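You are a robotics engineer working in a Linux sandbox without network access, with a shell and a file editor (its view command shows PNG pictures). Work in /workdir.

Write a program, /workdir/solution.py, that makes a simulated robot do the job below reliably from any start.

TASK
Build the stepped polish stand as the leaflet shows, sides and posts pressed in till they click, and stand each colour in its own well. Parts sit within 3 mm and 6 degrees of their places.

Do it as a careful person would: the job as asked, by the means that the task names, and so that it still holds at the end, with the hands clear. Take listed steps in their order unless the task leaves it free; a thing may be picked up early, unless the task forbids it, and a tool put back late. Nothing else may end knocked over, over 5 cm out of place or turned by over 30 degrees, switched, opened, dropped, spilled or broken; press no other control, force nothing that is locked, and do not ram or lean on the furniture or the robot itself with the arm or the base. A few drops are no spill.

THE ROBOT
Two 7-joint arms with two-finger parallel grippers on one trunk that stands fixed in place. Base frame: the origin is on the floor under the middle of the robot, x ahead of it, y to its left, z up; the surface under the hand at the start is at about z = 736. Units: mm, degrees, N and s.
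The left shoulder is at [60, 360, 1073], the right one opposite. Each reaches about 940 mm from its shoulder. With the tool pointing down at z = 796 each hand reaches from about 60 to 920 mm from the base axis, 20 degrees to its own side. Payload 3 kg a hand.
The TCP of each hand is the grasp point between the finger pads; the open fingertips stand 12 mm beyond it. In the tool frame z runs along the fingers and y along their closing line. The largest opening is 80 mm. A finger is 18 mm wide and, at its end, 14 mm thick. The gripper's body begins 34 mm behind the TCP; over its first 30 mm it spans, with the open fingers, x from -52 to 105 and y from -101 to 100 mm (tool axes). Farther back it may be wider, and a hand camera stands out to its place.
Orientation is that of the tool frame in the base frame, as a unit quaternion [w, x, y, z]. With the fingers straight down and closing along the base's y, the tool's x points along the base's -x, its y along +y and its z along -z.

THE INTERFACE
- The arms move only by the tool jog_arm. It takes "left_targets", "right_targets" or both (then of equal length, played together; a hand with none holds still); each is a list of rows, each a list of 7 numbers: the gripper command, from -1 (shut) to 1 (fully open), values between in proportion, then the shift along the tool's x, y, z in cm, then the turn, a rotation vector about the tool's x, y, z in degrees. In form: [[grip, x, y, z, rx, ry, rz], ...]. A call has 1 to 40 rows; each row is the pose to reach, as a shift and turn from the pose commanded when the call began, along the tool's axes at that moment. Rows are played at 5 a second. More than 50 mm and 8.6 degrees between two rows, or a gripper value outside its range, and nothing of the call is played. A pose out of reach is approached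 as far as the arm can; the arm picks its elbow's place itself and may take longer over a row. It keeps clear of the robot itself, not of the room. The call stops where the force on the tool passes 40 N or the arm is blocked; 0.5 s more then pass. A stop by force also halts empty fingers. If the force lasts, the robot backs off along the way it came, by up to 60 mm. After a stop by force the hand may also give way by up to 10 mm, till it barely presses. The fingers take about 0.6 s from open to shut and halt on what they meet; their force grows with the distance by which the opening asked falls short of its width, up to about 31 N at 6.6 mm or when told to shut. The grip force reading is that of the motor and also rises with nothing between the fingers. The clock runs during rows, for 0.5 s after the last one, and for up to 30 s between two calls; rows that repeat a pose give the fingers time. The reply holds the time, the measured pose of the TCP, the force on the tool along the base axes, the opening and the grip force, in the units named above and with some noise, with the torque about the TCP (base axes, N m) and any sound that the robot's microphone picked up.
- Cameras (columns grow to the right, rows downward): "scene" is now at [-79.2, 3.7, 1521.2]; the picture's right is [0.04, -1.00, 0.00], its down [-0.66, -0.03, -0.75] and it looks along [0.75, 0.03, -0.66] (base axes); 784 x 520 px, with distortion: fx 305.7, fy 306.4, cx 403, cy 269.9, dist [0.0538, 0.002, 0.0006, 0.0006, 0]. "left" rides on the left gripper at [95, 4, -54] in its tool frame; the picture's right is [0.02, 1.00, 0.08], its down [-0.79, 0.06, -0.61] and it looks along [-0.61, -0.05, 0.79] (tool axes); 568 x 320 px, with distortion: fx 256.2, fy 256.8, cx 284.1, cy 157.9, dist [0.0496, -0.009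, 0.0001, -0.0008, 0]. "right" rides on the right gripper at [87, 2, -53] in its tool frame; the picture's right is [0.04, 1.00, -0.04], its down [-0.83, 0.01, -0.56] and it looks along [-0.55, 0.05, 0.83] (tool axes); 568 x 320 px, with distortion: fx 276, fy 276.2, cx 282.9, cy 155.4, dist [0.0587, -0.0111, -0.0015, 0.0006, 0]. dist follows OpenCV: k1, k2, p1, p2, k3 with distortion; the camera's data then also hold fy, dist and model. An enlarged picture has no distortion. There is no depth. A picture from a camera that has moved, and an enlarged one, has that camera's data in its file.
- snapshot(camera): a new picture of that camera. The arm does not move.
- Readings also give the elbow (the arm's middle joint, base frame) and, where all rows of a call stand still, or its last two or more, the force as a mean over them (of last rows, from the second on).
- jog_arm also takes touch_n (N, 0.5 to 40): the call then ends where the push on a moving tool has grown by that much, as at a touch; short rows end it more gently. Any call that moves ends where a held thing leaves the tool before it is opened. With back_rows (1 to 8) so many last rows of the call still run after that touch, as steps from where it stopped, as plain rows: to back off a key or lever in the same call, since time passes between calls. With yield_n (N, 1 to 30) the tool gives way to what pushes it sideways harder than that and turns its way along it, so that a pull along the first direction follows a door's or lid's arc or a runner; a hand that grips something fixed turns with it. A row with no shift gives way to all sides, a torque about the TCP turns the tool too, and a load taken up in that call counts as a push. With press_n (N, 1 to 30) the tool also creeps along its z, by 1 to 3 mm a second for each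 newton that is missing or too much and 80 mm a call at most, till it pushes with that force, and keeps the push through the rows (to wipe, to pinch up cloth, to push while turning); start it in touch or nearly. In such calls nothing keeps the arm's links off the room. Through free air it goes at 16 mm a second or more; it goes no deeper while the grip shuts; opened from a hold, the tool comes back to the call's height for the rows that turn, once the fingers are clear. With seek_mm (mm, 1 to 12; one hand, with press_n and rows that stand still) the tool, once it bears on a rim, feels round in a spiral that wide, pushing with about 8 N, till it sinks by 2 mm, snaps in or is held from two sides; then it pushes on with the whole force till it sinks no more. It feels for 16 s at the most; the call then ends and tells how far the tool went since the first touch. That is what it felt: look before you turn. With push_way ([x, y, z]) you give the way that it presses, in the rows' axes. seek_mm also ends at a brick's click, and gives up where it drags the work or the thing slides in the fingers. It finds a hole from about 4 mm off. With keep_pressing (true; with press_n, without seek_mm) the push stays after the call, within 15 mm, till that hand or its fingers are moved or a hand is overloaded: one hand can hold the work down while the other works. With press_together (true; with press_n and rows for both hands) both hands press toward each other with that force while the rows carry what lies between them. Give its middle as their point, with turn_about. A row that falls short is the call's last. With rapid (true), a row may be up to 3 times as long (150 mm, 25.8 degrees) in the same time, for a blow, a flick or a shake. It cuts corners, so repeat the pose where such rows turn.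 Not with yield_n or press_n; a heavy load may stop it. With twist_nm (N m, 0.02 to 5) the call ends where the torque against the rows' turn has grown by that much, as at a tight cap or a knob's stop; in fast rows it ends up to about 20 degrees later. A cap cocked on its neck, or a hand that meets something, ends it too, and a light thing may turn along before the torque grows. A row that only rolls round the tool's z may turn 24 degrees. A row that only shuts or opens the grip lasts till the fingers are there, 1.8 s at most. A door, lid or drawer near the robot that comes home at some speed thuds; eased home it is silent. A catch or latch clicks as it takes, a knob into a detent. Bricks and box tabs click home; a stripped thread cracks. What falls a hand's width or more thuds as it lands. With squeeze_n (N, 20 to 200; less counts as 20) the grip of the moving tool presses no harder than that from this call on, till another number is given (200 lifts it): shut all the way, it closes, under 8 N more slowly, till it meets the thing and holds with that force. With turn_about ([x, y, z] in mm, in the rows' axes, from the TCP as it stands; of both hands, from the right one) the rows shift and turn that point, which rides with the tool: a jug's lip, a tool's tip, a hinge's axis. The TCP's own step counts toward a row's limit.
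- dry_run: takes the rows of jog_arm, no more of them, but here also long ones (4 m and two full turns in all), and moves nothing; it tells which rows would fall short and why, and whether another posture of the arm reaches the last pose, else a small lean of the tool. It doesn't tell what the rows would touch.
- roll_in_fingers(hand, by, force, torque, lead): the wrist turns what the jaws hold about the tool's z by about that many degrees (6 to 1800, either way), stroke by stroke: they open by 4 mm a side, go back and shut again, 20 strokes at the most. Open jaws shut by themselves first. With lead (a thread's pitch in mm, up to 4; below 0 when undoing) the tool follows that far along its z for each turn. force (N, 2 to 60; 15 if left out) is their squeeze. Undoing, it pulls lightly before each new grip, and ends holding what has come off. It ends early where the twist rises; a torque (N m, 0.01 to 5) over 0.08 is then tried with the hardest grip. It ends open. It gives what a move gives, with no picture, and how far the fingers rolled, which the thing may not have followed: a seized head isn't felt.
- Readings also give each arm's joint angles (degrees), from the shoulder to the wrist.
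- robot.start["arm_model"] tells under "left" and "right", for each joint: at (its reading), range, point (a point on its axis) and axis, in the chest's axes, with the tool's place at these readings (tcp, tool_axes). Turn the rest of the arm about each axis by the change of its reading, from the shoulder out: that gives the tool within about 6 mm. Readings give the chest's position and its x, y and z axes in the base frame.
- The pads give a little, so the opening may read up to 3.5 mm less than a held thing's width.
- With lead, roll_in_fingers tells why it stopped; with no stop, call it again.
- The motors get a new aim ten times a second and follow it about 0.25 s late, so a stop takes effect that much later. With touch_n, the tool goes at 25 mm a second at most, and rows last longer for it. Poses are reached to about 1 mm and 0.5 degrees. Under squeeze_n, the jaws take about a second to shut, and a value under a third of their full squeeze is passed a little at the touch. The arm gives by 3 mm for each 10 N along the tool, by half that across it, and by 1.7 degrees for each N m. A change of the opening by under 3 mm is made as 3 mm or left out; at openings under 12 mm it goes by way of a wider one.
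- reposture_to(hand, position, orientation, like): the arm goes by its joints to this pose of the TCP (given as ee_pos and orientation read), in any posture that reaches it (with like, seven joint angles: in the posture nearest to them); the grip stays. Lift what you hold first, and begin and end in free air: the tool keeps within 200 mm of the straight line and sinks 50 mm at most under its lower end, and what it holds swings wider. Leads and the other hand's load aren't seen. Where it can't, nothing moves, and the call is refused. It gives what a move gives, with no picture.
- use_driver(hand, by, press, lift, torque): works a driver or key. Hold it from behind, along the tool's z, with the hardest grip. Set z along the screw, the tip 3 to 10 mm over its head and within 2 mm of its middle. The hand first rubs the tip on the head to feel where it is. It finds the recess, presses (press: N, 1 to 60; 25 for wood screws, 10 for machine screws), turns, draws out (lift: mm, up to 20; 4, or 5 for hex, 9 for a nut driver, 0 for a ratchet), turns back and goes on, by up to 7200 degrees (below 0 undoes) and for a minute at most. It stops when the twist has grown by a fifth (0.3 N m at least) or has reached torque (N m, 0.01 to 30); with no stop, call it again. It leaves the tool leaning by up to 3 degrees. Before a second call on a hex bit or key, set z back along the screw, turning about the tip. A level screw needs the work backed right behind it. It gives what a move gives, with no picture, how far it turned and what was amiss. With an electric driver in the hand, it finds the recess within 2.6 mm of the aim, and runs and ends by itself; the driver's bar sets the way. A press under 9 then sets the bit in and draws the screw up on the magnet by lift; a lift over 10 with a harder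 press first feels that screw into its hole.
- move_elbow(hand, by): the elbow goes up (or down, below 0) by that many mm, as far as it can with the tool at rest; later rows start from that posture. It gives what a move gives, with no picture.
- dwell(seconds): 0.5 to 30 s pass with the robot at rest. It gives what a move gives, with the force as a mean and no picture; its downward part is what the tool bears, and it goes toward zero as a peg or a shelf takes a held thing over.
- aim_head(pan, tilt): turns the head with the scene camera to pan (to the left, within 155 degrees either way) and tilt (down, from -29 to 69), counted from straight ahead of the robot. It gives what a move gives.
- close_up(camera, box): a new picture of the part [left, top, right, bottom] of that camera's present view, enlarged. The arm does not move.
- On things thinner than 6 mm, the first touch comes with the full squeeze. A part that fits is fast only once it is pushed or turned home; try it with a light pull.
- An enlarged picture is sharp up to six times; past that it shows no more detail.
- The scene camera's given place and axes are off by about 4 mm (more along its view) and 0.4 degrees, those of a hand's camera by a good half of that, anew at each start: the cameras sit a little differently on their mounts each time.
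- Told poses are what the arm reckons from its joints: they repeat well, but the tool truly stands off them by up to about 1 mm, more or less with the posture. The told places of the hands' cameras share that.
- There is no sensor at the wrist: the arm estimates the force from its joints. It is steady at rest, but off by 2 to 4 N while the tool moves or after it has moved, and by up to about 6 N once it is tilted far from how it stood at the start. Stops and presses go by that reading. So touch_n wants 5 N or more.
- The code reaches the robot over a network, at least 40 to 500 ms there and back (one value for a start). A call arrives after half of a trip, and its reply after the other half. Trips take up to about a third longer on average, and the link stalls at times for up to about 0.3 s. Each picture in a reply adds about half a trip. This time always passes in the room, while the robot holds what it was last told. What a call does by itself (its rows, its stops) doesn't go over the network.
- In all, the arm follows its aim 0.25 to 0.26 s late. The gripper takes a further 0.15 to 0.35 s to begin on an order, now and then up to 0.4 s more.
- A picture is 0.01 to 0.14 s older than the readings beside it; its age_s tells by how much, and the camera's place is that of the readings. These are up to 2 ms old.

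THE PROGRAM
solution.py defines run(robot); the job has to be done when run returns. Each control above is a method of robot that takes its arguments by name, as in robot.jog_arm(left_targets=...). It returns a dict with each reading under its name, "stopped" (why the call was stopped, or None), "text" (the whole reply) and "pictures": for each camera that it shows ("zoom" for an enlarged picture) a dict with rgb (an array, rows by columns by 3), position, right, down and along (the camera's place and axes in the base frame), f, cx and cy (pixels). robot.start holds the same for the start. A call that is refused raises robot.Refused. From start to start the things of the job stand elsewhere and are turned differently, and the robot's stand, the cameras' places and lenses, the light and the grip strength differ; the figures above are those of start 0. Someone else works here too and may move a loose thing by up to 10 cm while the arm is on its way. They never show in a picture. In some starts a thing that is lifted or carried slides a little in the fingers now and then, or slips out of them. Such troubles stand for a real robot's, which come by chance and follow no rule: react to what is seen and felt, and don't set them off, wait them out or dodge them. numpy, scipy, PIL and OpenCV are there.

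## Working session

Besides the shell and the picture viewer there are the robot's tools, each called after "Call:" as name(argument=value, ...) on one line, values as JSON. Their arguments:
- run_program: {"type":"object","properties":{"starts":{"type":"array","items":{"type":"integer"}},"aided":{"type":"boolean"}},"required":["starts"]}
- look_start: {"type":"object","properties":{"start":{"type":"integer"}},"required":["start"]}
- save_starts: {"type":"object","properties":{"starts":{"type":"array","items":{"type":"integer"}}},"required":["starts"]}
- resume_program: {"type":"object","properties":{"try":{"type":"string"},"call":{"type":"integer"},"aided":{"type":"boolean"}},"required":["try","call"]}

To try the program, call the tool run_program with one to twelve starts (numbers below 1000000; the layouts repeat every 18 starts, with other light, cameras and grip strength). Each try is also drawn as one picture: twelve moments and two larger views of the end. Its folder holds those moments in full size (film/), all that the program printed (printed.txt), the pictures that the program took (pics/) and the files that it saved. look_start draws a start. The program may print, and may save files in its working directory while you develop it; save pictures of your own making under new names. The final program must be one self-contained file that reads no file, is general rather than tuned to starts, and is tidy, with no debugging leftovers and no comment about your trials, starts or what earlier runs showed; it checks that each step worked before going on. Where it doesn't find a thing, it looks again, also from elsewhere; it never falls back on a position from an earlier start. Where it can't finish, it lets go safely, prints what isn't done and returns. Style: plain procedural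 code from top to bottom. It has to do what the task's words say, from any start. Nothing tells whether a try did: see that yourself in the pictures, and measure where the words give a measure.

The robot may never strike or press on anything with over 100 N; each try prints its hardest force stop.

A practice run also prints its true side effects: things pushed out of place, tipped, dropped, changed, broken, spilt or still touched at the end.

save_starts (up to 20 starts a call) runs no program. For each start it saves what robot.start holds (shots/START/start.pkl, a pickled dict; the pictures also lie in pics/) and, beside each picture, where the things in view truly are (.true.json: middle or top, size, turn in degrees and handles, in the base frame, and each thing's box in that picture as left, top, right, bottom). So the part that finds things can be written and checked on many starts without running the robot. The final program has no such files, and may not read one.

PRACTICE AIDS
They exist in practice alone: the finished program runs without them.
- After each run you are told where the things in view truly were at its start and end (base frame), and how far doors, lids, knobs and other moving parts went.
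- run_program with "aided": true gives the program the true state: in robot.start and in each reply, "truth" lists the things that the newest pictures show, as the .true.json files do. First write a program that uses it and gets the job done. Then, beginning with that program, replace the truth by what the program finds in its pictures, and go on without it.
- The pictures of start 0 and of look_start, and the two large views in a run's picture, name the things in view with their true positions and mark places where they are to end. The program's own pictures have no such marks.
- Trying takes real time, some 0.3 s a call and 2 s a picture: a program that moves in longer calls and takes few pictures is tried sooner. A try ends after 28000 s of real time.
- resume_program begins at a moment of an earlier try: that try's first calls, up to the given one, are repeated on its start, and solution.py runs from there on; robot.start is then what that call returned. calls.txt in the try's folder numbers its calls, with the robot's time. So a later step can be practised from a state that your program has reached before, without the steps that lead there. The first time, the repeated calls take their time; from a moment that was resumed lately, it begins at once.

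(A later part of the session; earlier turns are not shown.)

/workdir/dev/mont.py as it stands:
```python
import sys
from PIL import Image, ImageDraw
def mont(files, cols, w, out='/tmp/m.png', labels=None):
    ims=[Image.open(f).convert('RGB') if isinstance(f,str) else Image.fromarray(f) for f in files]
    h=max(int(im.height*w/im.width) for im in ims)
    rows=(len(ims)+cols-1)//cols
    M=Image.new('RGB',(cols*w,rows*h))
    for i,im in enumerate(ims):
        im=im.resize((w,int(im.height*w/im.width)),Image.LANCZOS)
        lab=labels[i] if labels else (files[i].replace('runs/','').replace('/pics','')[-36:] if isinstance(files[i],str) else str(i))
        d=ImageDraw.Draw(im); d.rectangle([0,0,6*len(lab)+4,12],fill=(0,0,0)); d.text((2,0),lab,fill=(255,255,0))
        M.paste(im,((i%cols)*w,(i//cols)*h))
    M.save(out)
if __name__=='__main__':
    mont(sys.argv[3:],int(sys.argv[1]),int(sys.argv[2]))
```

View /workdir/runs/042_start635/film.png

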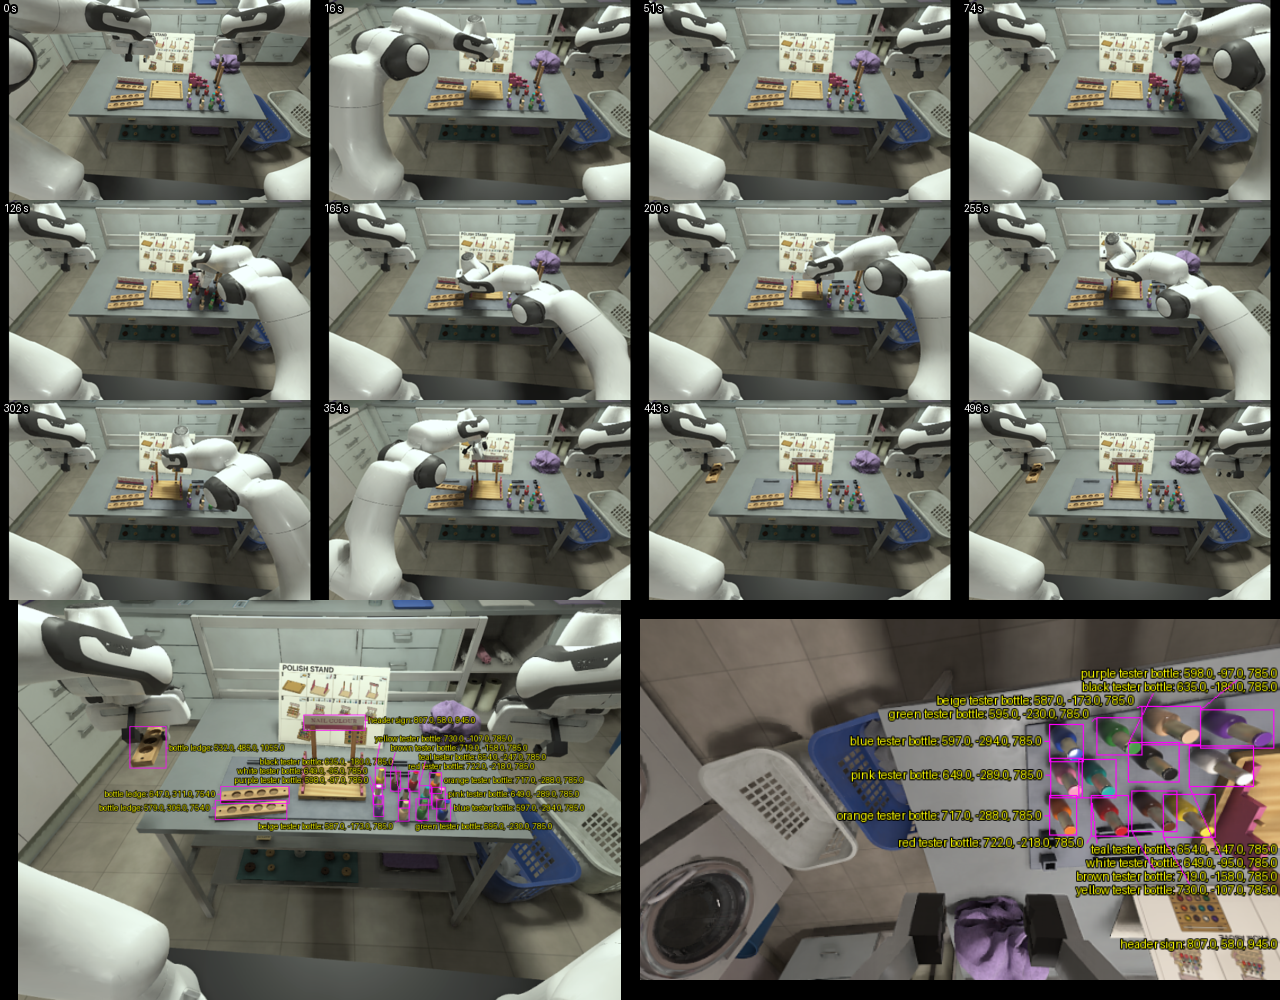

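View /workdir/runs/042_start631/film.png

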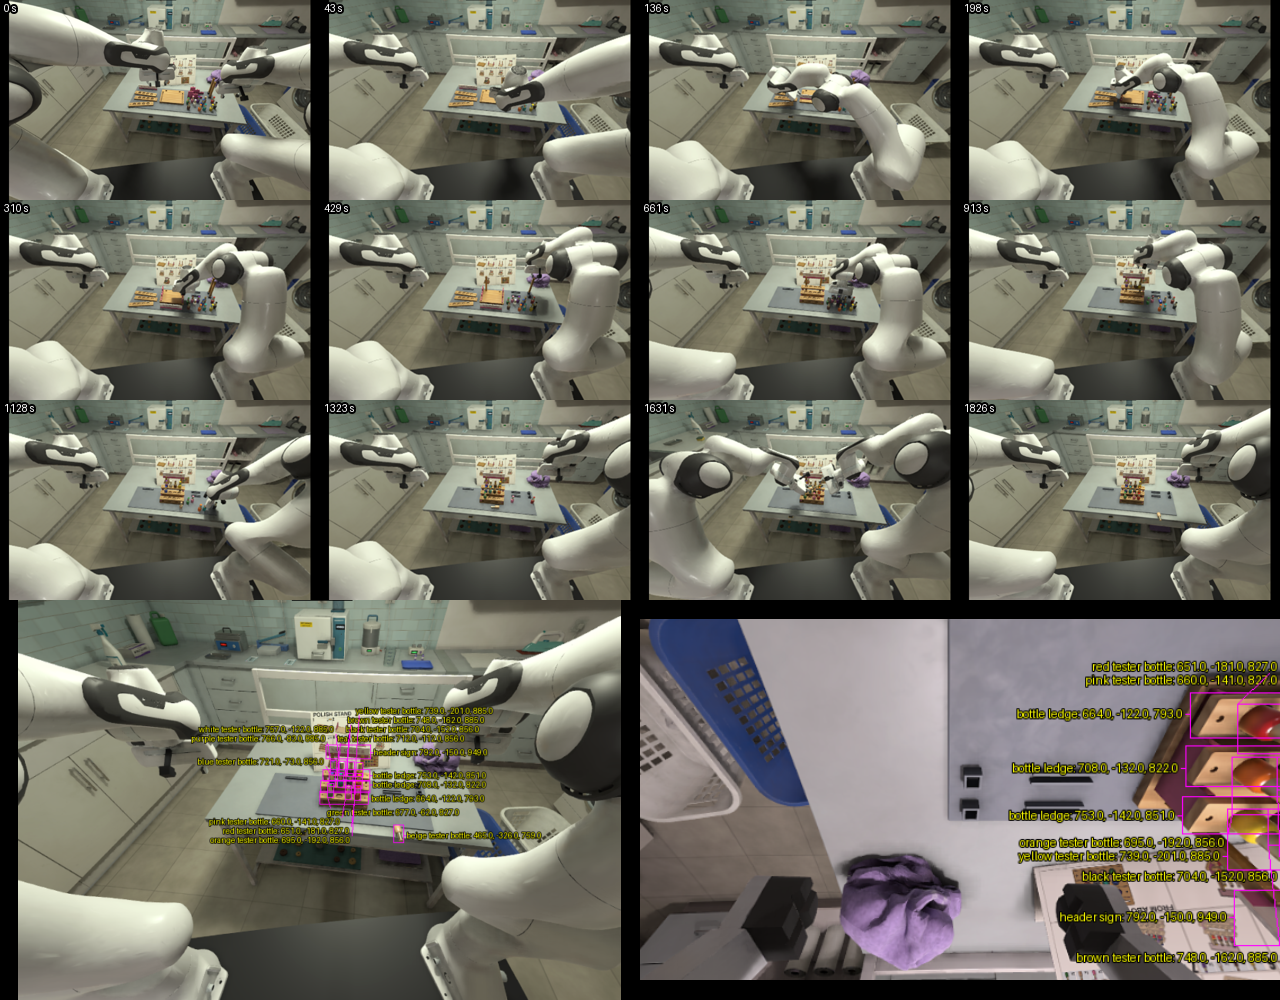

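```bash
cd /workdir/dev; wc -l src/*.py; cat src/e_plan.py
```

```text
   291 src/a_shapes.py
   626 src/b_vision.py
   308 src/c_motion.py
   233 src/d_survey.py
   425 src/e_plan.py
   389 src/f_work.py
  2272 total


# ---------------------------------------------------------------- planning a transfer

DEPTH = {'side': 12, 'post': 12, 'sign': 17.5, 'ledge': 12, 'bottle': 10}  # from rim to seat
GIVE = {'side': 2.5, 'post': 4, 'sign': 4}  # half the angle by which a part can turn in its holder
LIFT = 26  # takes a part out of its holder
WITHDRAWN = shift(0, 0, -120)  # takes a hand clear of the other one


def grasp_choices(kind, tilt):
    """Where the fingers can close on a part, with the tool so much tilted about their line.

    Each is the TCP's place, the tool's yaw, the width held, the room that the open fingers
    need beside it, how poor a hold it is, and whether the part can be seated that way.
    """
    s, (sin, cos) = job.scale, (np.sin(np.radians(tilt)), np.cos(np.radians(tilt)))
    tips = 12 * cos + 9 * abs(sin)  # how far the fingers reach below the TCP
    if kind == 'side':
        return ([((0, 0, z * s), yaw, 9 * s, 8, cost, abs(tilt) <= 35)
                 for z, cost in ((41, 0), (47, 0.5), (52, 1)) for yaw in (0, 180)]
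                + [((47 * s, y * np.sign(tilt * yaw), 79 * s), yaw, 47 * s, 6, 0.5 + y / 3, False)
                   for y in (0, 9)[:1 + (abs(tilt) >= 35)] for yaw in (90, -90)])
    if kind == 'post':
        return [((0, 0, z * s), yaw, 16 * s, 12, 0, abs(tilt) <= 40)
                for z in (158, 135) for yaw in (0, 90)]
    if kind == 'sign':
        spots = [(0, 36), (-99, 50), (99, 50)] + [(y, 46) for y in range(-90, 91, 30)]
        return [((0, y * s, z * s), yaw, 5 * s, 20, abs(y) / 50 + (z > 36) / 2,
                 abs(tilt) <= 40 and abs(y) <= 90) for y, z in spots for yaw in (90, 270)]
    if kind == 'bottle':
        return [((0, 0, CAP_TOP * s - depth), 0, 17 * s, 6, cost + max(0, tilt) / 25, True)
                for depth, cost in ((13, 0), (6, 2.5))]
    across = [((0, y * s, tips + 1.5), 90, 44 * s, 8, abs(y) / 40, True)
              for y in (0, -30, 30, -60, 60, -102, 102)]
    web = 42 * s - 2 * np.sqrt((15.5 * s) ** 2 - 81)  # with a finger in each of two wells
    in_wells = (8 * sin, 0, WELL_FLOOR * s + tips + 0.7), 0, web, 9, 1 + abs(tilt) / 15, True
    return across + [in_wells] if abs(tilt) <= 20 else across


def grasps_of(kind):
    """All the grasps that leave room between the part and the hand's body."""
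    own, found = points_of(kind, np.eye(4)), []
    for hand, tilt in itertools.product(HANDS, range(-60, 61, 10 if kind == 'bottle' else 5)):
        for point, yaw, width, margin, cost, seats in grasp_choices(kind, tilt):
            T = shift(point) @ turn(Z, yaw) @ turn(Y, 180 + tilt)
            foot = inverse(T @ job.mount[hand])[:3, 3]
            seats = seats and (kind != 'post' or abs(foot[1] / foot[2]) < 0.48)
            if gap_to(hand_boxes(hand, width)[BODY], apply(inverse(T), own)) > 3:
                found.append(Record(hand=hand, T=T, width=width, opening=width + margin,
                                    cost=cost + (tilt / 45) ** 2, seats=seats, pinch=False))
    return found


def pinch_sites(kind, T):
    """Where the fingers may close on a part at any pose: a point, the closing line, the width."""
    if kind == 'side':
        return ([((47, 0, 74), X, 47), ((-64, 0, 13), Z, 26), ((-17, 0, 28), Z, 56)]
                + [((x, 0, z), Y, 9) for x, z in ((-58, 14), (0, 14), (58, 14), (58, 74))])
    if kind == 'post':
        return [((0, 0, z), across, 16) for z in range(15, 160, 20) for across in (X, Y)]
    if kind == 'sign':
        return [((0, y, z), across, width) for y in range(-90, 91, 30)
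                for z, across, width in ((27, Z, 54), (10, X, 5), (44, X, 5))]
    if kind == 'ledge':
        return [((x, y, 7), across, width) for y in (-102, -84, -42, 0, 42, 84, 102)
                for x, across, width in ((0, X, 44), (-10, Z, 14), (10, Z, 14))]
    level = unit(np.cross(Z, T[2, :3]) + 0.01 * X)
    return [((0, 0, 12), level, 28.5), ((0, 0, 25), level, 28.5), ((0, 0, 38), Z, CAP_TOP)]


def pinch_gives(kind, across):
    """Turns that the closing fingers may give a part, so that the hand can come at a slant."""
    rolls = (0, -16, 16) if kind in ('bottle', 'post') and not across[2] else [0]
    swivels = (0, -25, 25) if kind == 'bottle' and not across[2] else [0]
    return [(roll, swivel) for roll in rolls for swivel in swivels]


def pinches(kind, T, slanting=False):
    """Grasps from above for a part at that pose; the fingertips stay over its underside."""
    own, up, found = points_of(kind, np.eye(4)), T[2, :3], []
    sites = [(np.array(point) * job.scale, across, width * job.scale, roll, swivel)
             for point, across, width in pinch_sites(kind, T) if abs(across @ up) < 0.7
             for roll, swivel in pinch_gives(kind, across)[:None if slanting else 1]]
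    for (point, across, width, roll, swivel), facing in itertools.product(sites, (1, -1)):
        if width > 40 and width * abs(across @ up) < 19:  # the pads are long enough to stay level
            across = unit(across - (across @ up) * up)
        give = shift(point) @ turn(up, swivel) @ turn(Z, roll) @ shift(-point)
        across = give[:3, :3] @ across
        opening = min(80, width + 6 + 0.45 * abs(swivel) + 0.25 * abs(roll) * (kind == 'post'))
        down, upright_pose = unit((across @ up) * across - up), shift(point)
        upright_pose[:3, :3] = np.c_[facing * np.cross(across, down), facing * across, down]
        underside = (own[abs((own - point) @ upright_pose[:3, 0]) < 10] @ up).min()
        for tilt in range(-50, 51, 10):
            pose = upright_pose @ turn(Y, tilt)
            tips = apply(pose, grid((-9, 9), (-opening / 2 - 14, opening / 2 + 14), [12]))
            lift = max(0, underside + 0.7 - (tips @ up).min()) / -(down @ up)
            pose = shift(2.5 * up - lift * down) @ pose  # the last of the way is gone by touch
            hold = ((tips - point) @ down).max() - lift  # how far the tips pass the closing line
            cost = ((tilt / 40) ** 2 + np.linalg.norm(point - own.mean(0)) / 70 + 2 * np.exp(-hold)
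                    + abs(roll) / 10 + abs(swivel) / 10 + 2 * (width > 60))
            found += [Record(hand=hand, T=inverse(give) @ pose, give=give, width=width,
                             opening=opening, cost=cost, seats=False, pinch=True)
                      for hand in HANDS if hold > -1
                      and gap_to(hand_boxes(hand, opening), apply(inverse(pose), own)) > 1]
    return found


def view_barred(grasp, T, cloud):
    """Whether something stands between the hand's camera and the part it holds at that pose."""
    eye = (T @ grasp.T @ job.mount[grasp.hand])[:3, 3] + 20 * Z
    sight = T[:3, 3] + 40 * Z - eye
    shares = np.clip((cloud - eye) @ sight / (sight @ sight), 0, 0.75)
    return (((cloud - eye - shares[:, None] * sight) ** 2).sum(1) < 100).any()


def spins_of(kind, grasp, taking, stands):
    """Turns that leave a part as it is or that the closing fingers give it, with their costs."""
    if grasp.pinch and (taking or not stands):
        return [(grasp.give if taking else np.eye(4), 0)]
    axis = Z if kind == 'post' else np.cross(grasp.T[:3, 1], Z)
    pivot = shift(grasp.T[:3, 3] * (grasp.width > 20))  # along its rails the foot slides freely
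    gives = range(-2, 3) if taking and kind in GIVE else [0]
    return [(turn(Z, 360 * k / SYMMETRY[kind]) @ pivot @ turn(axis, give * GIVE.get(kind, 0))
             @ inverse(pivot), 1.2 * abs(give)) for k in range(SYMMETRY[kind]) for give in gives]


def failures_near(tool):
    """How often a hand has failed at or near that pose since a place was last filled."""
    return sum(np.exp(-abs((tool - tried) / (2, 2, 2, 40)).max()) for tried in job.tried)


def holds_at(kind, T, cloud, grasps, taking=False):
    """For each of the grasps, the two easiest ways to hold a part at that pose."""
    table, ground = {}, points_of(kind, T)[:, 2].min() - job.floor - 0.5
    for grasp in grasps:
        ways, fingers = [], hand_boxes(grasp.hand, grasp.opening)[FINGERS]
        for spin, cost in spins_of(kind, grasp, taking, T[2, 2] > 0.99):
            tool = T @ spin @ grasp.T
            cost += strain(grasp.hand, tool) if headroom(fingers, tool) > ground else np.inf
            room = cost < np.inf and clearance(grasp.hand, tool, grasp.opening, cloud)
            if room > 1 and failures_near(tool) <= 2:
                cost += grasp.cost / 2 + 5 / room + 2 * view_barred(grasp, T @ spin, cloud)
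                cost += 6 * failures_near(tool)
                opening = grasp.opening + np.clip(room - 3, 0, 3)
                ways.append(Record(cost=cost, spin=spin, opening=opening))
        if ways:
            table[grasp] = sorted(ways, key=lambda way: way.cost)[:2]
    return table


def ways_to_take(part, cloud, anyhow=False):
    if job.held:
        return {job.held: [Record(cost=0)]}
    grasps = job.grasps[part.kind] + (pinches(part.kind, part.T, True) if anyhow else [])
    return holds_at(part.kind, part.T, cloud, grasps, True)


def ways_to_seat(slot, cloud, grasps):
    return holds_at(slot.kind, seat_of(slot), cloud, [grasp for grasp in grasps if grasp.seats])


def easiest(table, count=10):
    return sorted(table, key=lambda grasp: table[grasp][0].cost)[:count]


def transfers(part, takes, target, puts, slot=None, heir=None, extra=0.0):
    """The transfers of a part whose grasp suits both ends; they may fill a slot or another hand."""
    return [Record(part=part, grasp=grasp, take=take, put=put, slot=slot, heir=heir, target=target,
                   cost=take.cost + put.cost + extra)
            for grasp in takes if grasp in puts for take in takes[grasp] for put in puts[grasp]]


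def direct(part, slot, cloud):
    takes = ways_to_take(part, cloud)
    return transfers(part, takes, seat_of(slot), ways_to_seat(slot, cloud, takes), slot)


def resting_places(kind, cloud, rest=None):
    """Free, level places near the robot: on the base, or on the mat in front of the holders.

    The part stands upright there, unless another rest is given.
    """
    rest, span = (np.eye(4), 360 // SYMMETRY[kind]) if rest is None else (rest, 360)
    places = []
    for y, x, yaw in itertools.product((0, -45, 45, -90, 90, -160, 160, -240, 240),
                                       (-150, -130, -62, -20), range(0, span, 30)):
        T = shift(x * job.scale, y * job.scale, 0) @ turn(Z, yaw) @ rest
        xs, ys, _ = points_of(kind, T).T / job.scale
        if max(-xs.min(), abs(ys).max()) < 88 and xs.max() < 60:
            T = job.base.T @ shift(BASE_TOP * job.scale * Z) @ T
        elif -164 < xs.min() and xs.max() < 20:
            T = job.mat @ T
        else:
            continue
        beside = cloud[cloud[:, 2] > points_of(kind, T)[:, 2].min() + 2]
        if gap_to(boxes_of(kind), apply(inverse(T), beside)) > 7:
            places.append(T)
    return places


def detours(part, slot, later):
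    """Transfers of a part to a place from which it can be seated among the later obstacles."""
    cloud, found = obstacles(part), []
    takes, seats = ways_to_take(part, cloud), ways_to_seat(slot, later, job.grasps[part.kind])
    for count in (10, 100) if takes and seats else ():
        for T in resting_places(part.kind, later):
            puts = holds_at(part.kind, T, cloud, easiest(takes, count))
            retakes = puts and holds_at(part.kind, T, later, easiest(seats, count))
            if retakes:
                onward = min(plan.cost for plan in transfers(part, retakes, None, seats))
                found += transfers(part, takes, T, puts, extra=onward)
        if len(found) > 20:
            break
    return found


def set_downs(part):
    """Transfers of a part to any place beside the base where it can stand."""
    cloud = obstacles(part)
    takes = ways_to_take(part, cloud)
    return [plan for T in resting_places(part.kind, cloud) if not on_base(part.kind, T)
            for plan in transfers(part, takes, T, holds_at(part.kind, T, cloud, easiest(takes)))]


def lay_downs(part):
    """Transfers of a fallen part to a place where it lies flat, with more room round it."""
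    kind, cloud, own = part.kind, obstacles(part), points_of(part.kind, np.eye(4))
    up = unit((part.T[2, :3] + 1e-6) * (np.ptp(own, axis=0) < 1.2 * np.ptp(own, axis=0).min()))
    rest = turn(unit(up + Z + 1e-6 * X), 180) @ shift(-own.mean(0))
    rest = shift(-apply(rest, own)[:, 2].min() * Z) @ rest
    places = [(min(130, gap_to(boxes_of(kind), apply(inverse(T), cloud))), T)
              for T in [part.T] + resting_places(kind, cloud, rest)]
    least, takes = 0 if job.held else places[0][0] + 15, ways_to_take(part, cloud, True)
    return [plan for room, T in sorted(places[1:], key=lambda place: -place[0])[:30] if room > least
            for plan in transfers(part, takes, T, holds_at(kind, T, cloud, easiest(takes)),
                                  extra=-room / 20)]


def clearings(part):
    """Transfers that take away one of the neighbours that bar the way to a part."""
    neighbours = [other for other in loose() if other is not part and upright(other)]
    takes, groups = ways_to_take(part, obstacles(part, *neighbours), True), []
    for grasp in easiest(takes, 40):
        hand = grasp.hand, part.T @ takes[grasp][0].spin @ grasp.T, grasp.opening
        wanted = min(5, clearance(*hand, obstacles(*job.parts)))
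        groups.append([other for other in neighbours
                       if clearance(*hand, points_of(other.kind, other.T)) < wanted])
    boxes, fewest = boxes_of(part.kind), min(filter(None, groups), key=len, default=[])
    return [plan for other in fewest for plan in set_downs(other)
            if gap_to(boxes, points_of(other.kind, inverse(part.T) @ plan.target)) > 110]


def room_between(giver, taker, spin):
    """The least room between two hands at one part, while the one comes and the other goes."""
    T = inverse(spin @ taker.T) @ giver.T
    boxes, room = hand_boxes(taker.hand, taker.opening + 4), AMPLE
    for way in (0, 25, -25, 50, -50, 80, -80):
        if room > 5:
            moved = shift(0, 0, way) @ T if way > 0 else T @ shift(0, 0, way)
            room = min(room, gap_to(boxes, apply(moved, giver.points)))
    return room


def meetings(tools):
    """Poses in mid-air for a part that both tools hold, each from above and from its own side."""
    left, right = (apply(tools[hand], -207 * Z) for hand in HANDS)
    middle, leftward = (tools['left'] + tools['right'])[:3, 3] / 2, unit(left - right)
    ahead, frame = np.cross(leftward, left - middle), shift(middle)
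    if np.linalg.norm(left - right) < 270 or np.linalg.norm(ahead) < 60:
        return []
    frame[:3, :3] = np.c_[unit(ahead), leftward, np.cross(unit(ahead), leftward)]
    return [shift(on_mat(-140, 0, z)) @ turn(Z, job.pan + yaw) @ turn(Y, -lean) @ inverse(frame)
            for z in (170, 230) for yaw in (0, -30, 30) for lean in (0, 20)]


def grasp_pairs(kind, givers, takers):
    """Grasps of the two hands that can hold a part together, with their costs, the best first."""
    pairs, yaws = [], range(0, 360, max(90, 360 // SYMMETRY[kind]))
    for giver in easiest(givers, 30):
        boxes = hand_boxes(giver.hand, giver.opening + 4)
        giver.points = np.vstack([skin(*box, 15) for box in boxes])
        others = [taker for taker in easiest(takers, None) if taker.hand != giver.hand]
        for taker, yaw in itertools.product(others[:120], yaws):
            room = room_between(giver, taker, turn(Z, yaw))
            if room > 5:
                heir = Record(**dict(vars(taker), T=turn(Z, yaw) @ taker.T))
                pairs.append((takers[taker][0].cost + 12 / room, giver, heir))
    return sorted(pairs, key=lambda pair: pair[0] + givers[pair[1]][0].cost)


def hand_overs(part, slots):
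    """Transfers of a part, however it lies, into a good hold of the other hand."""
    kind, cloud, found = part.kind, obstacles(part), []
    takes = ways_to_take(part, cloud, True)
    grasps = job.grasps[kind] + pinches(kind, np.eye(4))
    takers = {g: [Record(cost=5 + g.cost)] for g in grasps if -0.3 < g.T[2, 0] < 0.7}
    for slot in slots:
        takers.update(ways_to_seat(slot, cloud, job.grasps[kind]))
    for cost, giver, heir in grasp_pairs(kind, takes, takers):
        for T in meetings({g.hand: g.T for g in (giver, heir)}):
            effort = sum(strain(g.hand, T @ g.T) for g in (giver, heir))
            rooms = (clearance(g.hand, T @ g.T, g.opening, cloud, (kind, inverse(g.T)))
                     for g in (giver, heir))
            if effort < 7 and all(room > 20 for room in rooms):
                put = Record(cost=cost + effort, spin=np.eye(4), opening=giver.opening + 4)
                found += transfers(part, takes, T, {giver: [put]}, heir=heir)
        if len(found) >= 300:
            break
    return found


def standoff(hand, T, opening, cloud, own):
    """The shift that takes the open hand from a grasp straight out into the clear; or None."""
    both, back, best = np.vstack([cloud, own]), -T[:3, 2], (0.5, None)
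    for way in (back, unit(back + Z), Z, unit(back * (1, 1, 0.4))):
        way = unit(way - (way @ T[:3, 1]) * T[:3, 1])
        for distance in (40, 55, 75):
            out = shift(distance * way) @ T
            if spare_reach(hand, out) > 3 and clearance(hand, out, opening, own) > 12:
                rooms = [clearance(hand, P, opening, both) for P in between(T, out, 5, 5)]
                merit = min(rooms) * (1 + min(rooms[-1], 12) / 12)
                if merit > 1.15 * best[0]:
                    best = merit, shift(distance * way)
                break
    return best[1]


def hover_over(kind, target, tool):
    """Where the tool holds a part, over its place and a little aside, while both are looked at."""
    inward = tool[:3, 1] * np.sign(tool[:3, 1] @ (job.base.T - target)[:3, 3])
    aside = {'side': 22 * inward, 'post': 22 * inward, 'sign': -12 * target[:3, 0],
             'ledge': -5 * target[:3, 0], 'bottle': 0}[kind]
    return shift((DEPTH[kind] + SAG + 2) * Z + aside) @ tool


def workable(plan):
    """Complete a transfer with its ways in and out; False if the hand can't go all the way."""
    part, grasp, hand = plan.part, plan.grasp, plan.grasp.hand
    cloud, last = obstacles(part), plan.target @ plan.put.spin @ grasp.T
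    hover = hover_over(part.kind, plan.target, last)
    first = lifted = job.aim[hand]
    if gap_to(boxes_of(part.kind), apply(inverse(plan.target), obstacles(part, *stand()))) < 0:
        return False
    if not job.held:
        first = part.T @ plan.take.spin @ grasp.T
        lifted = shift(LIFT * Z) @ first
    if any(spare_reach(hand, T) < 2 or clearance(hand, T, grasp.width, cloud) < 0.5
           for T in between(first, lifted, 9, 5) + between(last, hover, 8, 5)):
        return False
    plan.way_out = standoff(hand, last, plan.put.opening, cloud, points_of(part.kind, plan.target))
    come = [[]]
    if not job.held:
        plan.way_in = standoff(hand, first, plan.take.opening, cloud, points_of(part.kind, part.T))
        come = plan.way_in is not None and route(hand, job.aim[hand], plan.way_in @ first,
                                                 plan.take.opening, obstacles())
    if plan.way_out is None or not come:
        return False
    carry = route(hand, lifted, hover, grasp.width, cloud, (part.kind, inverse(grasp.T)))
    if not carry:
        return False
    park(OTHER[hand])
    if plan.heir:
        other, met = OTHER[hand], plan.target @ plan.heir.T
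        if not in_reach(other, swing(other, job.aim[other], met @ WITHDRAWN) + [met]):
            return False
    legs = come + [[first, lifted]] + carry + [[last, plan.way_out @ last]]
    return in_reach(hand, sum(legs, []))


def choose(plans):
    plans = sorted(plans, key=lambda plan: plan.cost)
    return next((plan for plan in plans[:20] + plans[20:260:6] if workable(plan)), None)


def on_base(kind, T):
    footprint = points_of(kind, inverse(job.base.T) @ T)[:, :2]
    return (abs(footprint) < boxes_of('base')[0, 1, :2]).all(1).any()


def rescues(part, slots):
    """Lists of transfers that bring a part within the fingers' usual reach again."""
    yield hand_overs(part, slots)
    if not upright(part):
        yield lay_downs(part)
    if not job.held:
        yield clearings(part)


def options(slots):
    """Lists of transfers that help to fill one of the places, the most direct first."""
    wanted = {slot: parts_for(slot) for slot in slots}
    urgent = [part for part in loose() if on_base(part.kind, part.T)
              or part.kind == slots[0].kind == 'bottle' and part.colour is None]
    for part in [job.held.part] if job.held else urgent:
        own = [slot for slot in slots if part in wanted[slot]]
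        for search, slot in itertools.product((direct, detours), own):
            yield search(part, slot, obstacles(part))
        yield set_downs(part)
        yield from rescues(part, own)
    if job.held:
        return
    sides, posts, (sign,) = job.steps[:3]
    for part in parts_for(sign) if len(stand()) == 1 else ():
        frame = [points_of(slot.kind, seat_of(slot)) for slot in sides + posts]
        later = np.vstack([obstacles(part)] + frame)  # once they stand, they may bar the way to it
        if not any(plan.cost < 6 for plan in direct(part, sign, later)):
            yield detours(part, sign, later)
    for search, slot in itertools.product((direct, detours), slots):
        yield [plan for part in wanted[slot] for plan in search(part, slot, obstacles(part))]
    for part in loose():
        own = [slot for slot in slots if part in wanted[slot]]
        if own:
            yield from rescues(part, own)


def next_transfer():
    """What to move next for the leaflet's present step; the ledges go in from the bottom up."""
    slots = empty(next(filter(empty, job.steps)))
    for plans in options(slots[:1] if slots[0].kind == 'ledge' else slots):
        plan = choose(plans)
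        if plan:
            return plan
    job.tried = []
    raise Setback('no way was found to fetch the ' + slots[0].name)
```

```bash
cd /workdir/dev && cat src/f_work.py
```

```text
# ---------------------------------------------------------------- moving a part

PROBES = 20
PROBE_SPACING = {'side': (0.35, 0.4), 'post': (0.8, 0.35), 'sign': (0, 0.9), 'ledge': (0.9, 0.7),
                 'bottle': (1, 0.7)}  # along the finger pads, and along their closing line


def steer(hand, goal, point, **options):
    """Go slowly to a pose, and correct by the readings until a point that rides along is there."""
    move(hand, goal, 5, **options)
    for _ in range(3):
        off = point - apply(tool_pose(hand) @ inverse(goal), point)
        note('steer', off)
        if max(abs(off) * (1, 1, 0.4)) < 0.3:
            break
        move(hand, shift(np.maximum(0.75 * off, (-9, -9, -1))) @ job.aim[hand], **options)


def lower(hand, by, pace):
    """Lower the hand's aim by so much; gives how far the hand stays behind."""
    height = tool_pose(hand)[2, 3]
    move(hand, shift(-by * Z) @ job.aim[hand], pace)
    note('lower', by, 'lag', tool_pose(hand)[2, 3] - height + by, job.reply[hand + '_force'], [l for l in job.reply['text'].split('\n') if 'heard' in l])
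    return tool_pose(hand)[2, 3] - height + by


def grip(part, grasp, goal):
    """Go the last way to a grasp, and close the fingers on the part."""
    hand = grasp.hand
    steer(hand, goal, goal[:3, 3], touch_n=9)
    if grasp.pinch and not job.held:  # feel for what the part lies on
        lower(hand, -0.3 - lower(hand, 5, 1), 3)
    set_fingers(hand, 0)
    slack = step_between(goal, tool_pose(hand)) * (1, 0, 1, 0, 1, 0)  # the jaws centre the rest
    note('gap', finger_gap(hand), grasp.width, 'slack', slack, job.reply[hand + '_force'])
    if abs(finger_gap(hand) - grasp.width) > 3:
        raise Setback('the fingers did not close on the ' + part.kind)
    hold = grasp.T @ from_step(slack)
    job.held = Record(**dict(vars(grasp), part=part, T=hold, gripped=hold))


def take_hold(plan):
    part, hand = plan.part, plan.grasp.hand
    expected, hold = part.T, plan.take.spin @ plan.grasp.T
    job.tried.append(expected @ hold)
    travel(hand, plan.way_in @ expected @ hold, plan.take.opening)
    if wrist_turned_over(hand):
        raise Setback('the %s wrist has turned over' % hand)
    view = snapshot(hand)
    for other in loose():
        if other is not part and apart(other.T, expected)[0] < 170 and is_gone(other, [view]):
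            raise Setback('a %s is no longer where it was' % other.kind)
    score = refit([part], [view], 0.3)
    note('pick look', score, step_between(expected, part.T))
    if score < 0.55 or apart(expected, part.T)[0] > 6:
        if not part.placed:
            job.parts.remove(part)
        raise Setback('the %s does not lie as expected' % part.kind)
    if (part.kind == 'post' or not upright(part)) and turn_aright(part, [view]):
        raise Setback('the %s lies the other way round' % part.kind)
    job.way_back = hand, plan.way_in @ part.T @ hold, plan.take.opening
    move(hand, plan.way_in @ part.T @ hold)
    grip(part, plan.grasp, part.T @ hold)
    job.tried.pop()


def slip_guesses(views):
    """Likely poses for the held part if it has slid or turned between the fingers."""
    held, tool = job.held, tool_pose(job.held.hand)
    down = tool[2, :3] * (-1, 0, -1)
    slides = shifted(shift(10 * down), (16, 0, 16), 2)
    turns = np.array([turn(Y, angle) for angle in range(-90, 91, 2)])
    poses = (tool @ slides[:, None] @ turns @ inverse(held.gripped)).reshape(-1, 4, 4)
    for samples, keep in ((20, 1500), (60, 300)):
        poses = poses[np.argsort(-agreement(held.part.kind, poses, views, 2.5, samples))[:keep]]
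    plain = [tool @ shift(by * down) @ turn(Y, angle) @ inverse(held.gripped)
             for by in range(0, 28, 3) for angle in (-5, 0, 5)]
    return [held.part.T] + plain + distinct(poses, 4, 8)


def held_merit(views):
    """How credible the held part's pose is, by the pictures and by how far it has gone astray."""
    part, tool = job.held.part, tool_pose(job.held.hand)
    known, (x, y, z) = part.T, (part.T @ job.held.gripped - tool)[:3, 3]
    merit = -0.7 * (np.hypot(x, y) + max(z, 0)) - 0.3 * apart(known @ job.held.gripped, tool)[1]
    for view, error in zip(views, (0.35, 1)):  # what each camera itself may be off by
        fit([part], [view], tool, [error] * 3 + [0.2] * 3, (0.5 + 2 * error, 0.5 + error, 0.8))
        hits, shown = edges_confirmed([part], [view], tool[:3, 1])
        part.T, merit = known, merit + hits - 0.5 * shown
    return merit


def look_in_hand():
    """See how the held part lies in the fingers, from the hand and from the head.

    Gives the hand's view, and the distance and the angle by which the part has slipped.
    """
    held, part, tool = job.held, job.held.part, tool_pose(job.held.hand)
    views = [snapshot(held.hand), close_up(job.wide, points_of(part.kind, part.T))]
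    guesses, before = slip_guesses(views), held.T
    part.T = tool @ inverse(held.gripped)
    fit([part], views[:1], tool, (0.5, 0.3, 0.5, 0.15, 0.5, 0.15), (2, 1.2, 0.8, 0.8))
    results = [(held_merit(views) + 7, part.T)]
    note('in hand', *[x for v in views for h, s in [edges_confirmed([part], [v], tool[:3, 1])] for x in (h / (s + 0.1), s)])
    for part.T in guesses:
        fit([part], views, tool, (2, 0.3, 2, 0.15, 2, 0.15))
        results.append((held_merit(views), part.T))
    part.T = max(results, key=lambda result: result[0])[1]
    note('   slip', np.array([results[0][0], max(r[0] for r in results[1:])]), step_between(tool, part.T @ held.gripped), 'foot', step_between(tool @ inverse(held.gripped), part.T)[:3])
    held.T = inverse(part.T) @ tool
    return (views[0], *apart(before, held.T))


def look_at_stand(view):
    """Bring the stand's pose up to date, as this hand sees it, and the calibration with it."""
    known = job.base.T
    score = refit(stand(), [view], 0.3)
    if score < 0.45:
        raise Setback('the stand is no longer where it was')
    moved = step_between(known, job.base.T)
    carry_along(stand(), known @ from_step(moved * (abs(moved) > (1.2, 1.2, 9, 9, 9, 0.35))))
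    job.doubt[:6, :6] += np.diag(np.square([0.3, 0.3, 0, 0, 0, 0.06]) + moved ** 2 / 2)
    sight = Record(parts=stand(), view=view, shift=np.zeros(3), spread=[0.01, 0.01, 0.2])
    adjust(stand(), [sight])
    note('stand', score, moved[[0, 1, 2, 5]], step_between(job.mat, job.base.T)[[0, 1, 2, 5]], job.offset[view.camera], job.scale * 100)


def settle(by):
    """Lower the held part by about so much, until it rests on something."""
    hand, lag = job.held.hand, 0
    for _ in range(int(by / 3.5) + 8):
        lag = max(lag, 0) + lower(hand, 3.5, 1.8)
        if lag > 1.8:
            lower(hand, 0.6 - lag, 3)
            return
    raise Setback('the %s finds nothing to rest on' % job.held.part.kind)


def goes_in(hand, tool, foot):
    """Try the held part in its place, from a pose that has its foot just over the rim.

    A side is tipped so that its front corner goes in first, well inside the groove. That corner
    is drawn to the groove's end before the side is levelled.
    """
    part, entry = job.held.part, tool
    if part.kind == 'side':
        corner = foot @ shift(-70.3 * job.scale, 0, 0)
        entry = corner @ shift(3, 0, 0) @ turn(Y, -2.5) @ inverse(corner) @ tool
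        foot = corner
    steer(hand, entry, foot[:3, 3], touch_n=9)
    lag = lower(hand, 5.5, 1)
    if lag < 1.5 and part.kind == 'side':
        overdrawn = shift(-1.7 * foot[:3, 0])
        level = job.aim[hand] @ inverse(entry) @ tool
        move(hand, overdrawn @ shift(-3 * foot[:3, 0]) @ job.aim[hand], 1.5)
        note('slid', job.reply[hand + '_force'], step_between(foot, part.T))
        play(hand, between(job.aim[hand], overdrawn @ level, 1, 0.5) + [level])
        lag = tool_pose(hand)[2, 3] - tool[2, 3] + 5.5
        note('level', lag, job.reply[hand + '_force'], step_between(foot, part.T))
    return lag < 1.5 and lag + lower(hand, 3.5, 1.5) < 2.5


def thread_in(target):
    """Feel the held part past the rim of its place with light touches, and take it to the seat."""
    hand, kind, seated = job.held.hand, job.held.part.kind, target @ job.held.T
    depth, axes = DEPTH[kind] * job.scale, np.c_[np.cross(seated[:3, 1], Z), seated[:3, 1]]
    move(hand, shift(max(depth + 6, (job.aim[hand] - seated)[2, 3] - 6) * Z) @ seated, 6, touch_n=9)
    for k in range(PROBES):
        spiral = turn(Z, 137.5 * k)[:2, 0] * PROBE_SPACING[kind] * k ** 0.5
        above = shift(axes @ spiral + (depth + 2) * Z)
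        if goes_in(hand, above @ seated, above @ target):
            note('IN', kind, k, step_between(target, job.held.part.T))
            settle(depth - 7)
            if kind in CLICKS or (job.held.part.T - target)[2, 3] < 2.8:
                return
        lower(hand, (job.aim[hand] - seated)[2, 3] - depth - 14, 4)
    raise Setback('the %s does not go in' % kind)


def press_home():
    """Press harder by stages, giving way sideways, until the part clicks; then ease off."""
    hand = job.held.hand
    seated, at_rest = job.aim[hand], np.array(job.reply[hand + '_force'])
    for by in (5, 4, 3, 3, 3, 3, 2, 2, 2):
        force = job.reply[hand + '_force'] - at_rest
        if job.clicked or force[2] > 31:
            break
        move(hand, shift(0.15 * force[0], 0.15 * force[1], -by) @ job.aim[hand], 2)
        note('press', job.reply[hand + '_force'] - at_rest, job.clicked)
    move(hand, seated, 4)
    if not job.clicked:
        raise Setback('the %s did not click' % job.held.part.kind)


def let_go(plan):
    hand = plan.grasp.hand
    job.held, job.way_back = None, (hand, plan.way_out @ job.aim[hand], plan.put.opening)
    back_off()


def put_in_seat(plan, view):
    """Take the held part into its seat. If it won't go, it is to be set down and gripped anew."""
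    held, slot = job.held, plan.slot
    look_at_stand(view)
    if slot.on:
        fit([slot.on.part], [view], slot.on.part.T, (0.3, 0.3, 0, 0, 0, 0.2), (1.2, 0.8))
    job.clicked = held.seats = False
    try:
        thread_in(seat_of(slot) @ plan.put.spin)
        if slot.kind in CLICKS:
            press_home()
    except Setback:
        note('MISFIT', __import__('sys').exc_info()[1])
        back_off()
        job.disturbed = True
        return
    held.part.T = seat_of(slot)
    let_go(plan)
    check_seat(held.part, slot, snapshot(held.hand))


def place(plan):
    held, target, tried = job.held, plan.target @ plan.put.spin, job.tried
    job.tried = tried if plan.slot else tried + [target @ held.T]
    travel(held.hand, hover_over(held.part.kind, plan.target, target @ held.T))
    job.tried = tried
    view, _, angle = look_in_hand()
    if angle > (3 if plan.slot else 8):  # the planned way no longer suits the hold
        note('TURNED', angle)
        held.seats, job.disturbed = False, True
        return
    job.way_back = held.hand, job.aim[held.hand], plan.put.opening
    if plan.slot:
        put_in_seat(plan, view)
    else:
        height = max(6, (job.aim[held.hand] - target @ held.T)[2, 3] - 10)
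        move(held.hand, shift(height * Z) @ target @ held.T, 6)
        settle(height)
        held.part.T = target
        let_go(plan)


def check_seat(part, slot, view):
    part.placed, slot.part, slot.filled_at = True, part, job.reply['time_s']
    look_at_stand(view)
    seated = is_seated(slot, view)
    part.T = seat_of(slot)
    if not seated:
        raise Setback('the %s does not look seated' % slot.name)


def hand_over(plan):
    part, giver, heir = plan.part, job.held, plan.heir
    travel(giver.hand, plan.target @ giver.T)
    if max(look_in_hand()[1:]) > 4:  # the planned way no longer suits the hold
        note('TURNED')
        return
    ready, opening = part.T @ heir.T @ WITHDRAWN, heir.opening + 4
    travel(heir.hand, ready, opening)
    job.way_back = heir.hand, ready, opening
    move(heir.hand, part.T @ heir.T @ shift(0, 0, -50))
    views = [snapshot(hand) for hand in HANDS]
    before = part.T  #D
    score = fit([part], views, part.T @ giver.T, (1, 1, 1, 1, 1, 1))
    note('meet look', score, step_between(before @ heir.T, part.T @ heir.T))
    if score < 0.45:
        raise Setback('the %s is not held as expected' % part.kind)
    giver.T = inverse(part.T) @ tool_pose(giver.hand)
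    grip(part, heir, part.T @ heir.T)
    job.way_back = giver.hand, job.aim[giver.hand] @ WITHDRAWN, plan.put.opening
    back_off()
    park(giver.hand)


def back_off():
    """Draw a hand that is among the parts back into the clear."""
    if job.way_back:
        (hand, goal, opening), job.way_back = job.way_back, None
        if not job.held or job.held.hand != hand:
            set_fingers(hand, opening)
        move(hand, goal, 6)


def transfer(plan):
    g = plan.grasp  #D
    note('PLAN', plan.slot.name if plan.slot else ('pass ' if plan.heir else 'stage ') + plan.part.kind, g.hand, 'cost', plan.cost, 'at', g.T[:3, 3], 'tilt', np.degrees(np.arcsin(np.clip(g.T[2, 0], -1, 1))), 'w', g.width, plan.heir and plan.heir.T[:3, 3])
    if not job.held:
        take_hold(plan)
        move(plan.grasp.hand, shift(LIFT * Z) @ job.aim[plan.grasp.hand], 5)
        job.way_back = None
    if plan.heir:
        hand_over(plan)
    else:
        place(plan)


# ---------------------------------------------------------------- the job

PATIENCE = 20  # transfers and setbacks in a row that may fill no place


def raise_hands():
    back_off()
    for hand in HANDS:
        if wrist_turned_over(hand):
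            right_wrist(hand)
        rise = job.floor + 250 - job.aim[hand][2, 3]
        if job.grasps and rise > 10:
            travel(hand, drawn_in(hand, shift(rise * Z) @ job.aim[hand], 60))


def take_stock():
    """Survey the table, and slide the sign along in its forks until it is seen in the middle."""
    (slot,) = job.steps[2]
    for allowed in (1.5, 1.8, 2.1, 2.4):
        survey()
        off = step_between(slot.part.T, seat_of(slot))[1] if slot.part and not job.held else 0
        if abs(off) < allowed:
            return
        plan = choose(direct(slot.part, slot, obstacles(slot.part)))
        note('SLIDE', off, plan and plan.cost)
        if plan:
            take_hold(plan)
            goal = shift(off * job.base.T[:3, 1]) @ tool_pose(plan.grasp.hand)
            steer(plan.grasp.hand, goal, goal[:3, 3])
            let_go(plan)
    raise Setback('the sign is not in the middle')


def have_patience():
    """Count one more attempt; False once too many have gone by without progress."""
    job.attempts.append(len(empty(job.slots)))
    return job.attempts.count(job.attempts[-1]) < PATIENCE


def build():
    """Take stock and go on from there, until a last look shows every part in its place."""
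    raise_hands()
    if job.grasps is None:
        get_bearings()
        note('scale', job.scale * 100)
    take_stock()
    while empty(job.slots):
        if any(slot.on and slot.colour is None for slot in job.slots):
            look_at_leaflet()
        plan = next_transfer()
        if not have_patience():
            raise Setback('the work does not get on')
        transfer(plan)
        if plan.part.placed:
            job.tried = []
        job.disturbed |= (plan.grasp.pinch or plan.slot in job.steps[2] or not empty(job.slots)
                          or plan.part.kind == 'bottle' and plan.part.colour is None)
        if job.disturbed and not job.held:
            take_stock()
        elif winding(plan.grasp.hand) > 100 and not job.held:
            park(plan.grasp.hand)
    park_both()


def set_aside():
    plan = job.held and (choose(set_downs(job.held.part)) or choose(lay_downs(job.held.part)))
    if plan:
        transfer(plan)


def give_up():
    """Set down what is held and take the hands away, as far as that can be done."""
    for action in 3 * [raise_hands, set_aside] + [raise_hands, park_both]:
        try:
            action()
        except (Setback, job.robot.Refused) as setback:
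            print('While letting go:', setback)


def run(robot):
    begin(robot)
    while have_patience():
        try:
            build()
            return
        except (Setback, robot.Refused) as setback:
            note('SETBACK', setback)
            print('Setback:', setback)
    give_up()
    for slot in empty(job.slots):
        print('Not done: the ' + slot.name)
```

```bash
cd /workdir/dev && cat seq.py | head -30; cat pics_at.py | head -30; cat clean.py | head -60; ls ../runs/042_start635 ../runs/042_start635/pics | tail -50; sed -n '165,215p' ../runs/042_start635/calls.txt | cut -c1-220
```

```text
import sys,glob
for d in sorted(sum([glob.glob('/workdir/runs/'+a) for a in sys.argv[1:]],[])):
    L=[l.split() for l in open(d+'/calls.txt')]
    code={'jog_arm':'.','snapshot':'S','close_up':'c','dry_run':'d','reposture_to':'R','aim_head':'H'}
    s=''.join(code.get(l[3],'?') for l in L)
    import re
    print(d.split('/')[-1],len(L),L[-1][1])
    for m in re.finditer('ccc',s): print('   ',m.start()+1,L[m.start()][1],s[max(0,m.start()-45):m.start()],'ccc')
import sys,glob
from mont import mont
import numpy as np
from PIL import Image
def files(run):
    d='/workdir/runs/'+run
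    L=[l.split() for l in open(d+'/calls.txt')]
    calls=[int(l[0]) for l in L if l[3] in('snapshot','close_up')]
    F=sorted([f for f in glob.glob(d+'/pics/*.png') if '/000_' not in f],key=lambda f:int(f.split('/')[-1].split('_')[0]))
    return list(zip(calls,F))
if __name__=='__main__':
    out=[]
    for a in sys.argv[1:]:
        run,n=a.split(':'); P=files(run); i=[c for c,f in P].index(int(n))
        out+=[P[i-1][1],P[i+1][1],P[i+2][1]]
    mont([np.array(Image.open(f).convert('RGB')) for f in out],6,330)
from env import *
import json
from pics_at import files
def clean_view(run,call):
    f=dict(files(run))[call]; p=json.load(open(f[:-3]+'json')); p['rgb']=np.array(Image.open(f).convert('RGB'))
    cam=f[:-4].split('_')[-1]; cam='scene' if cam=='zoom' else cam
    v=make_view(cam,p)
    v.hands=[] if cam=='scene' else [(camera_pose(p)@inverse(job.mount[cam]),hand_boxes(cam,80)[FINGERS])]
    return v
258_zoom.json
258_zoom.png
259_zoom.json
259_zoom.png
260_zoom.json
260_zoom.png
261_zoom.json
261_zoom.png
262_zoom.json
262_zoom.png
264_zoom.json
264_zoom.png
265_zoom.json
265_zoom.png
266_zoom.json
266_zoom.png
267_zoom.json
267_zoom.png
268_zoom.json
268_zoom.png
269_zoom.json
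269_zoom.png
270_zoom.json
270_zoom.png
271_zoom.json
271_zoom.png
272_zoom.json
272_zoom.png
273_zoom.json
273_zoom.png
274_zoom.json
274_zoom.png
275_zoom.json
275_zoom.png
276_zoom.json
276_zoom.png
277_zoom.json
277_zoom.png
278_zoom.json
278_zoom.png
279_zoom.json
279_zoom.png
280_zoom.json
280_zoom.png
281_zoom.json
281_zoom.png
283_zoom.json
283_zoom.png
284_zoom.json
284_zoom.png
165 359.3 s jog_arm
166 360.4 s jog_arm
167 361.6 s jog_arm
168 362.7 s jog_arm
169 363.9 s jog_arm
170 365.0 s jog_arm
171 366.4 s jog_arm
172 368.5 s jog_arm
173 368.7 s snapshot
174 373.8 s jog_arm
175 374.0 s close_up
176 374.4 s close_up
177 374.8 s close_up
178 378.8 s dry_run
179 382.7 s jog_arm
180 383.0 s snapshot
181 384.1 s jog_arm
182 386.4 s jog_arm
183 387.4 s jog_arm
184 388.3 s jog_arm
185 389.2 s jog_arm
186 391.1 s jog_arm
187 393.0 s jog_arm
188 398.6 s jog_arm
189 398.9 s snapshot
190 399.2 s close_up
191 403.5 s jog_arm
192 405.2 s jog_arm
193 406.7 s jog_arm
194 410.9 s jog_arm
195 415.9 s jog_arm
196 416.1 s close_up
197 416.5 s close_up
198 416.9 s close_up
199 420.5 s close_up
200 420.9 s close_up
201 421.3 s close_up
202 425.1 s close_up
203 425.5 s close_up
204 425.9 s close_up
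205 429.8 s close_up
206 430.1 s close_up
207 430.5 s close_up
208 434.4 s close_up
209 434.7 s close_up
210 435.1 s close_up
211 438.9 s close_up
212 439.3 s close_up
213 439.7 s close_up
214 443.5 s close_up
215 443.9 s close_up
```

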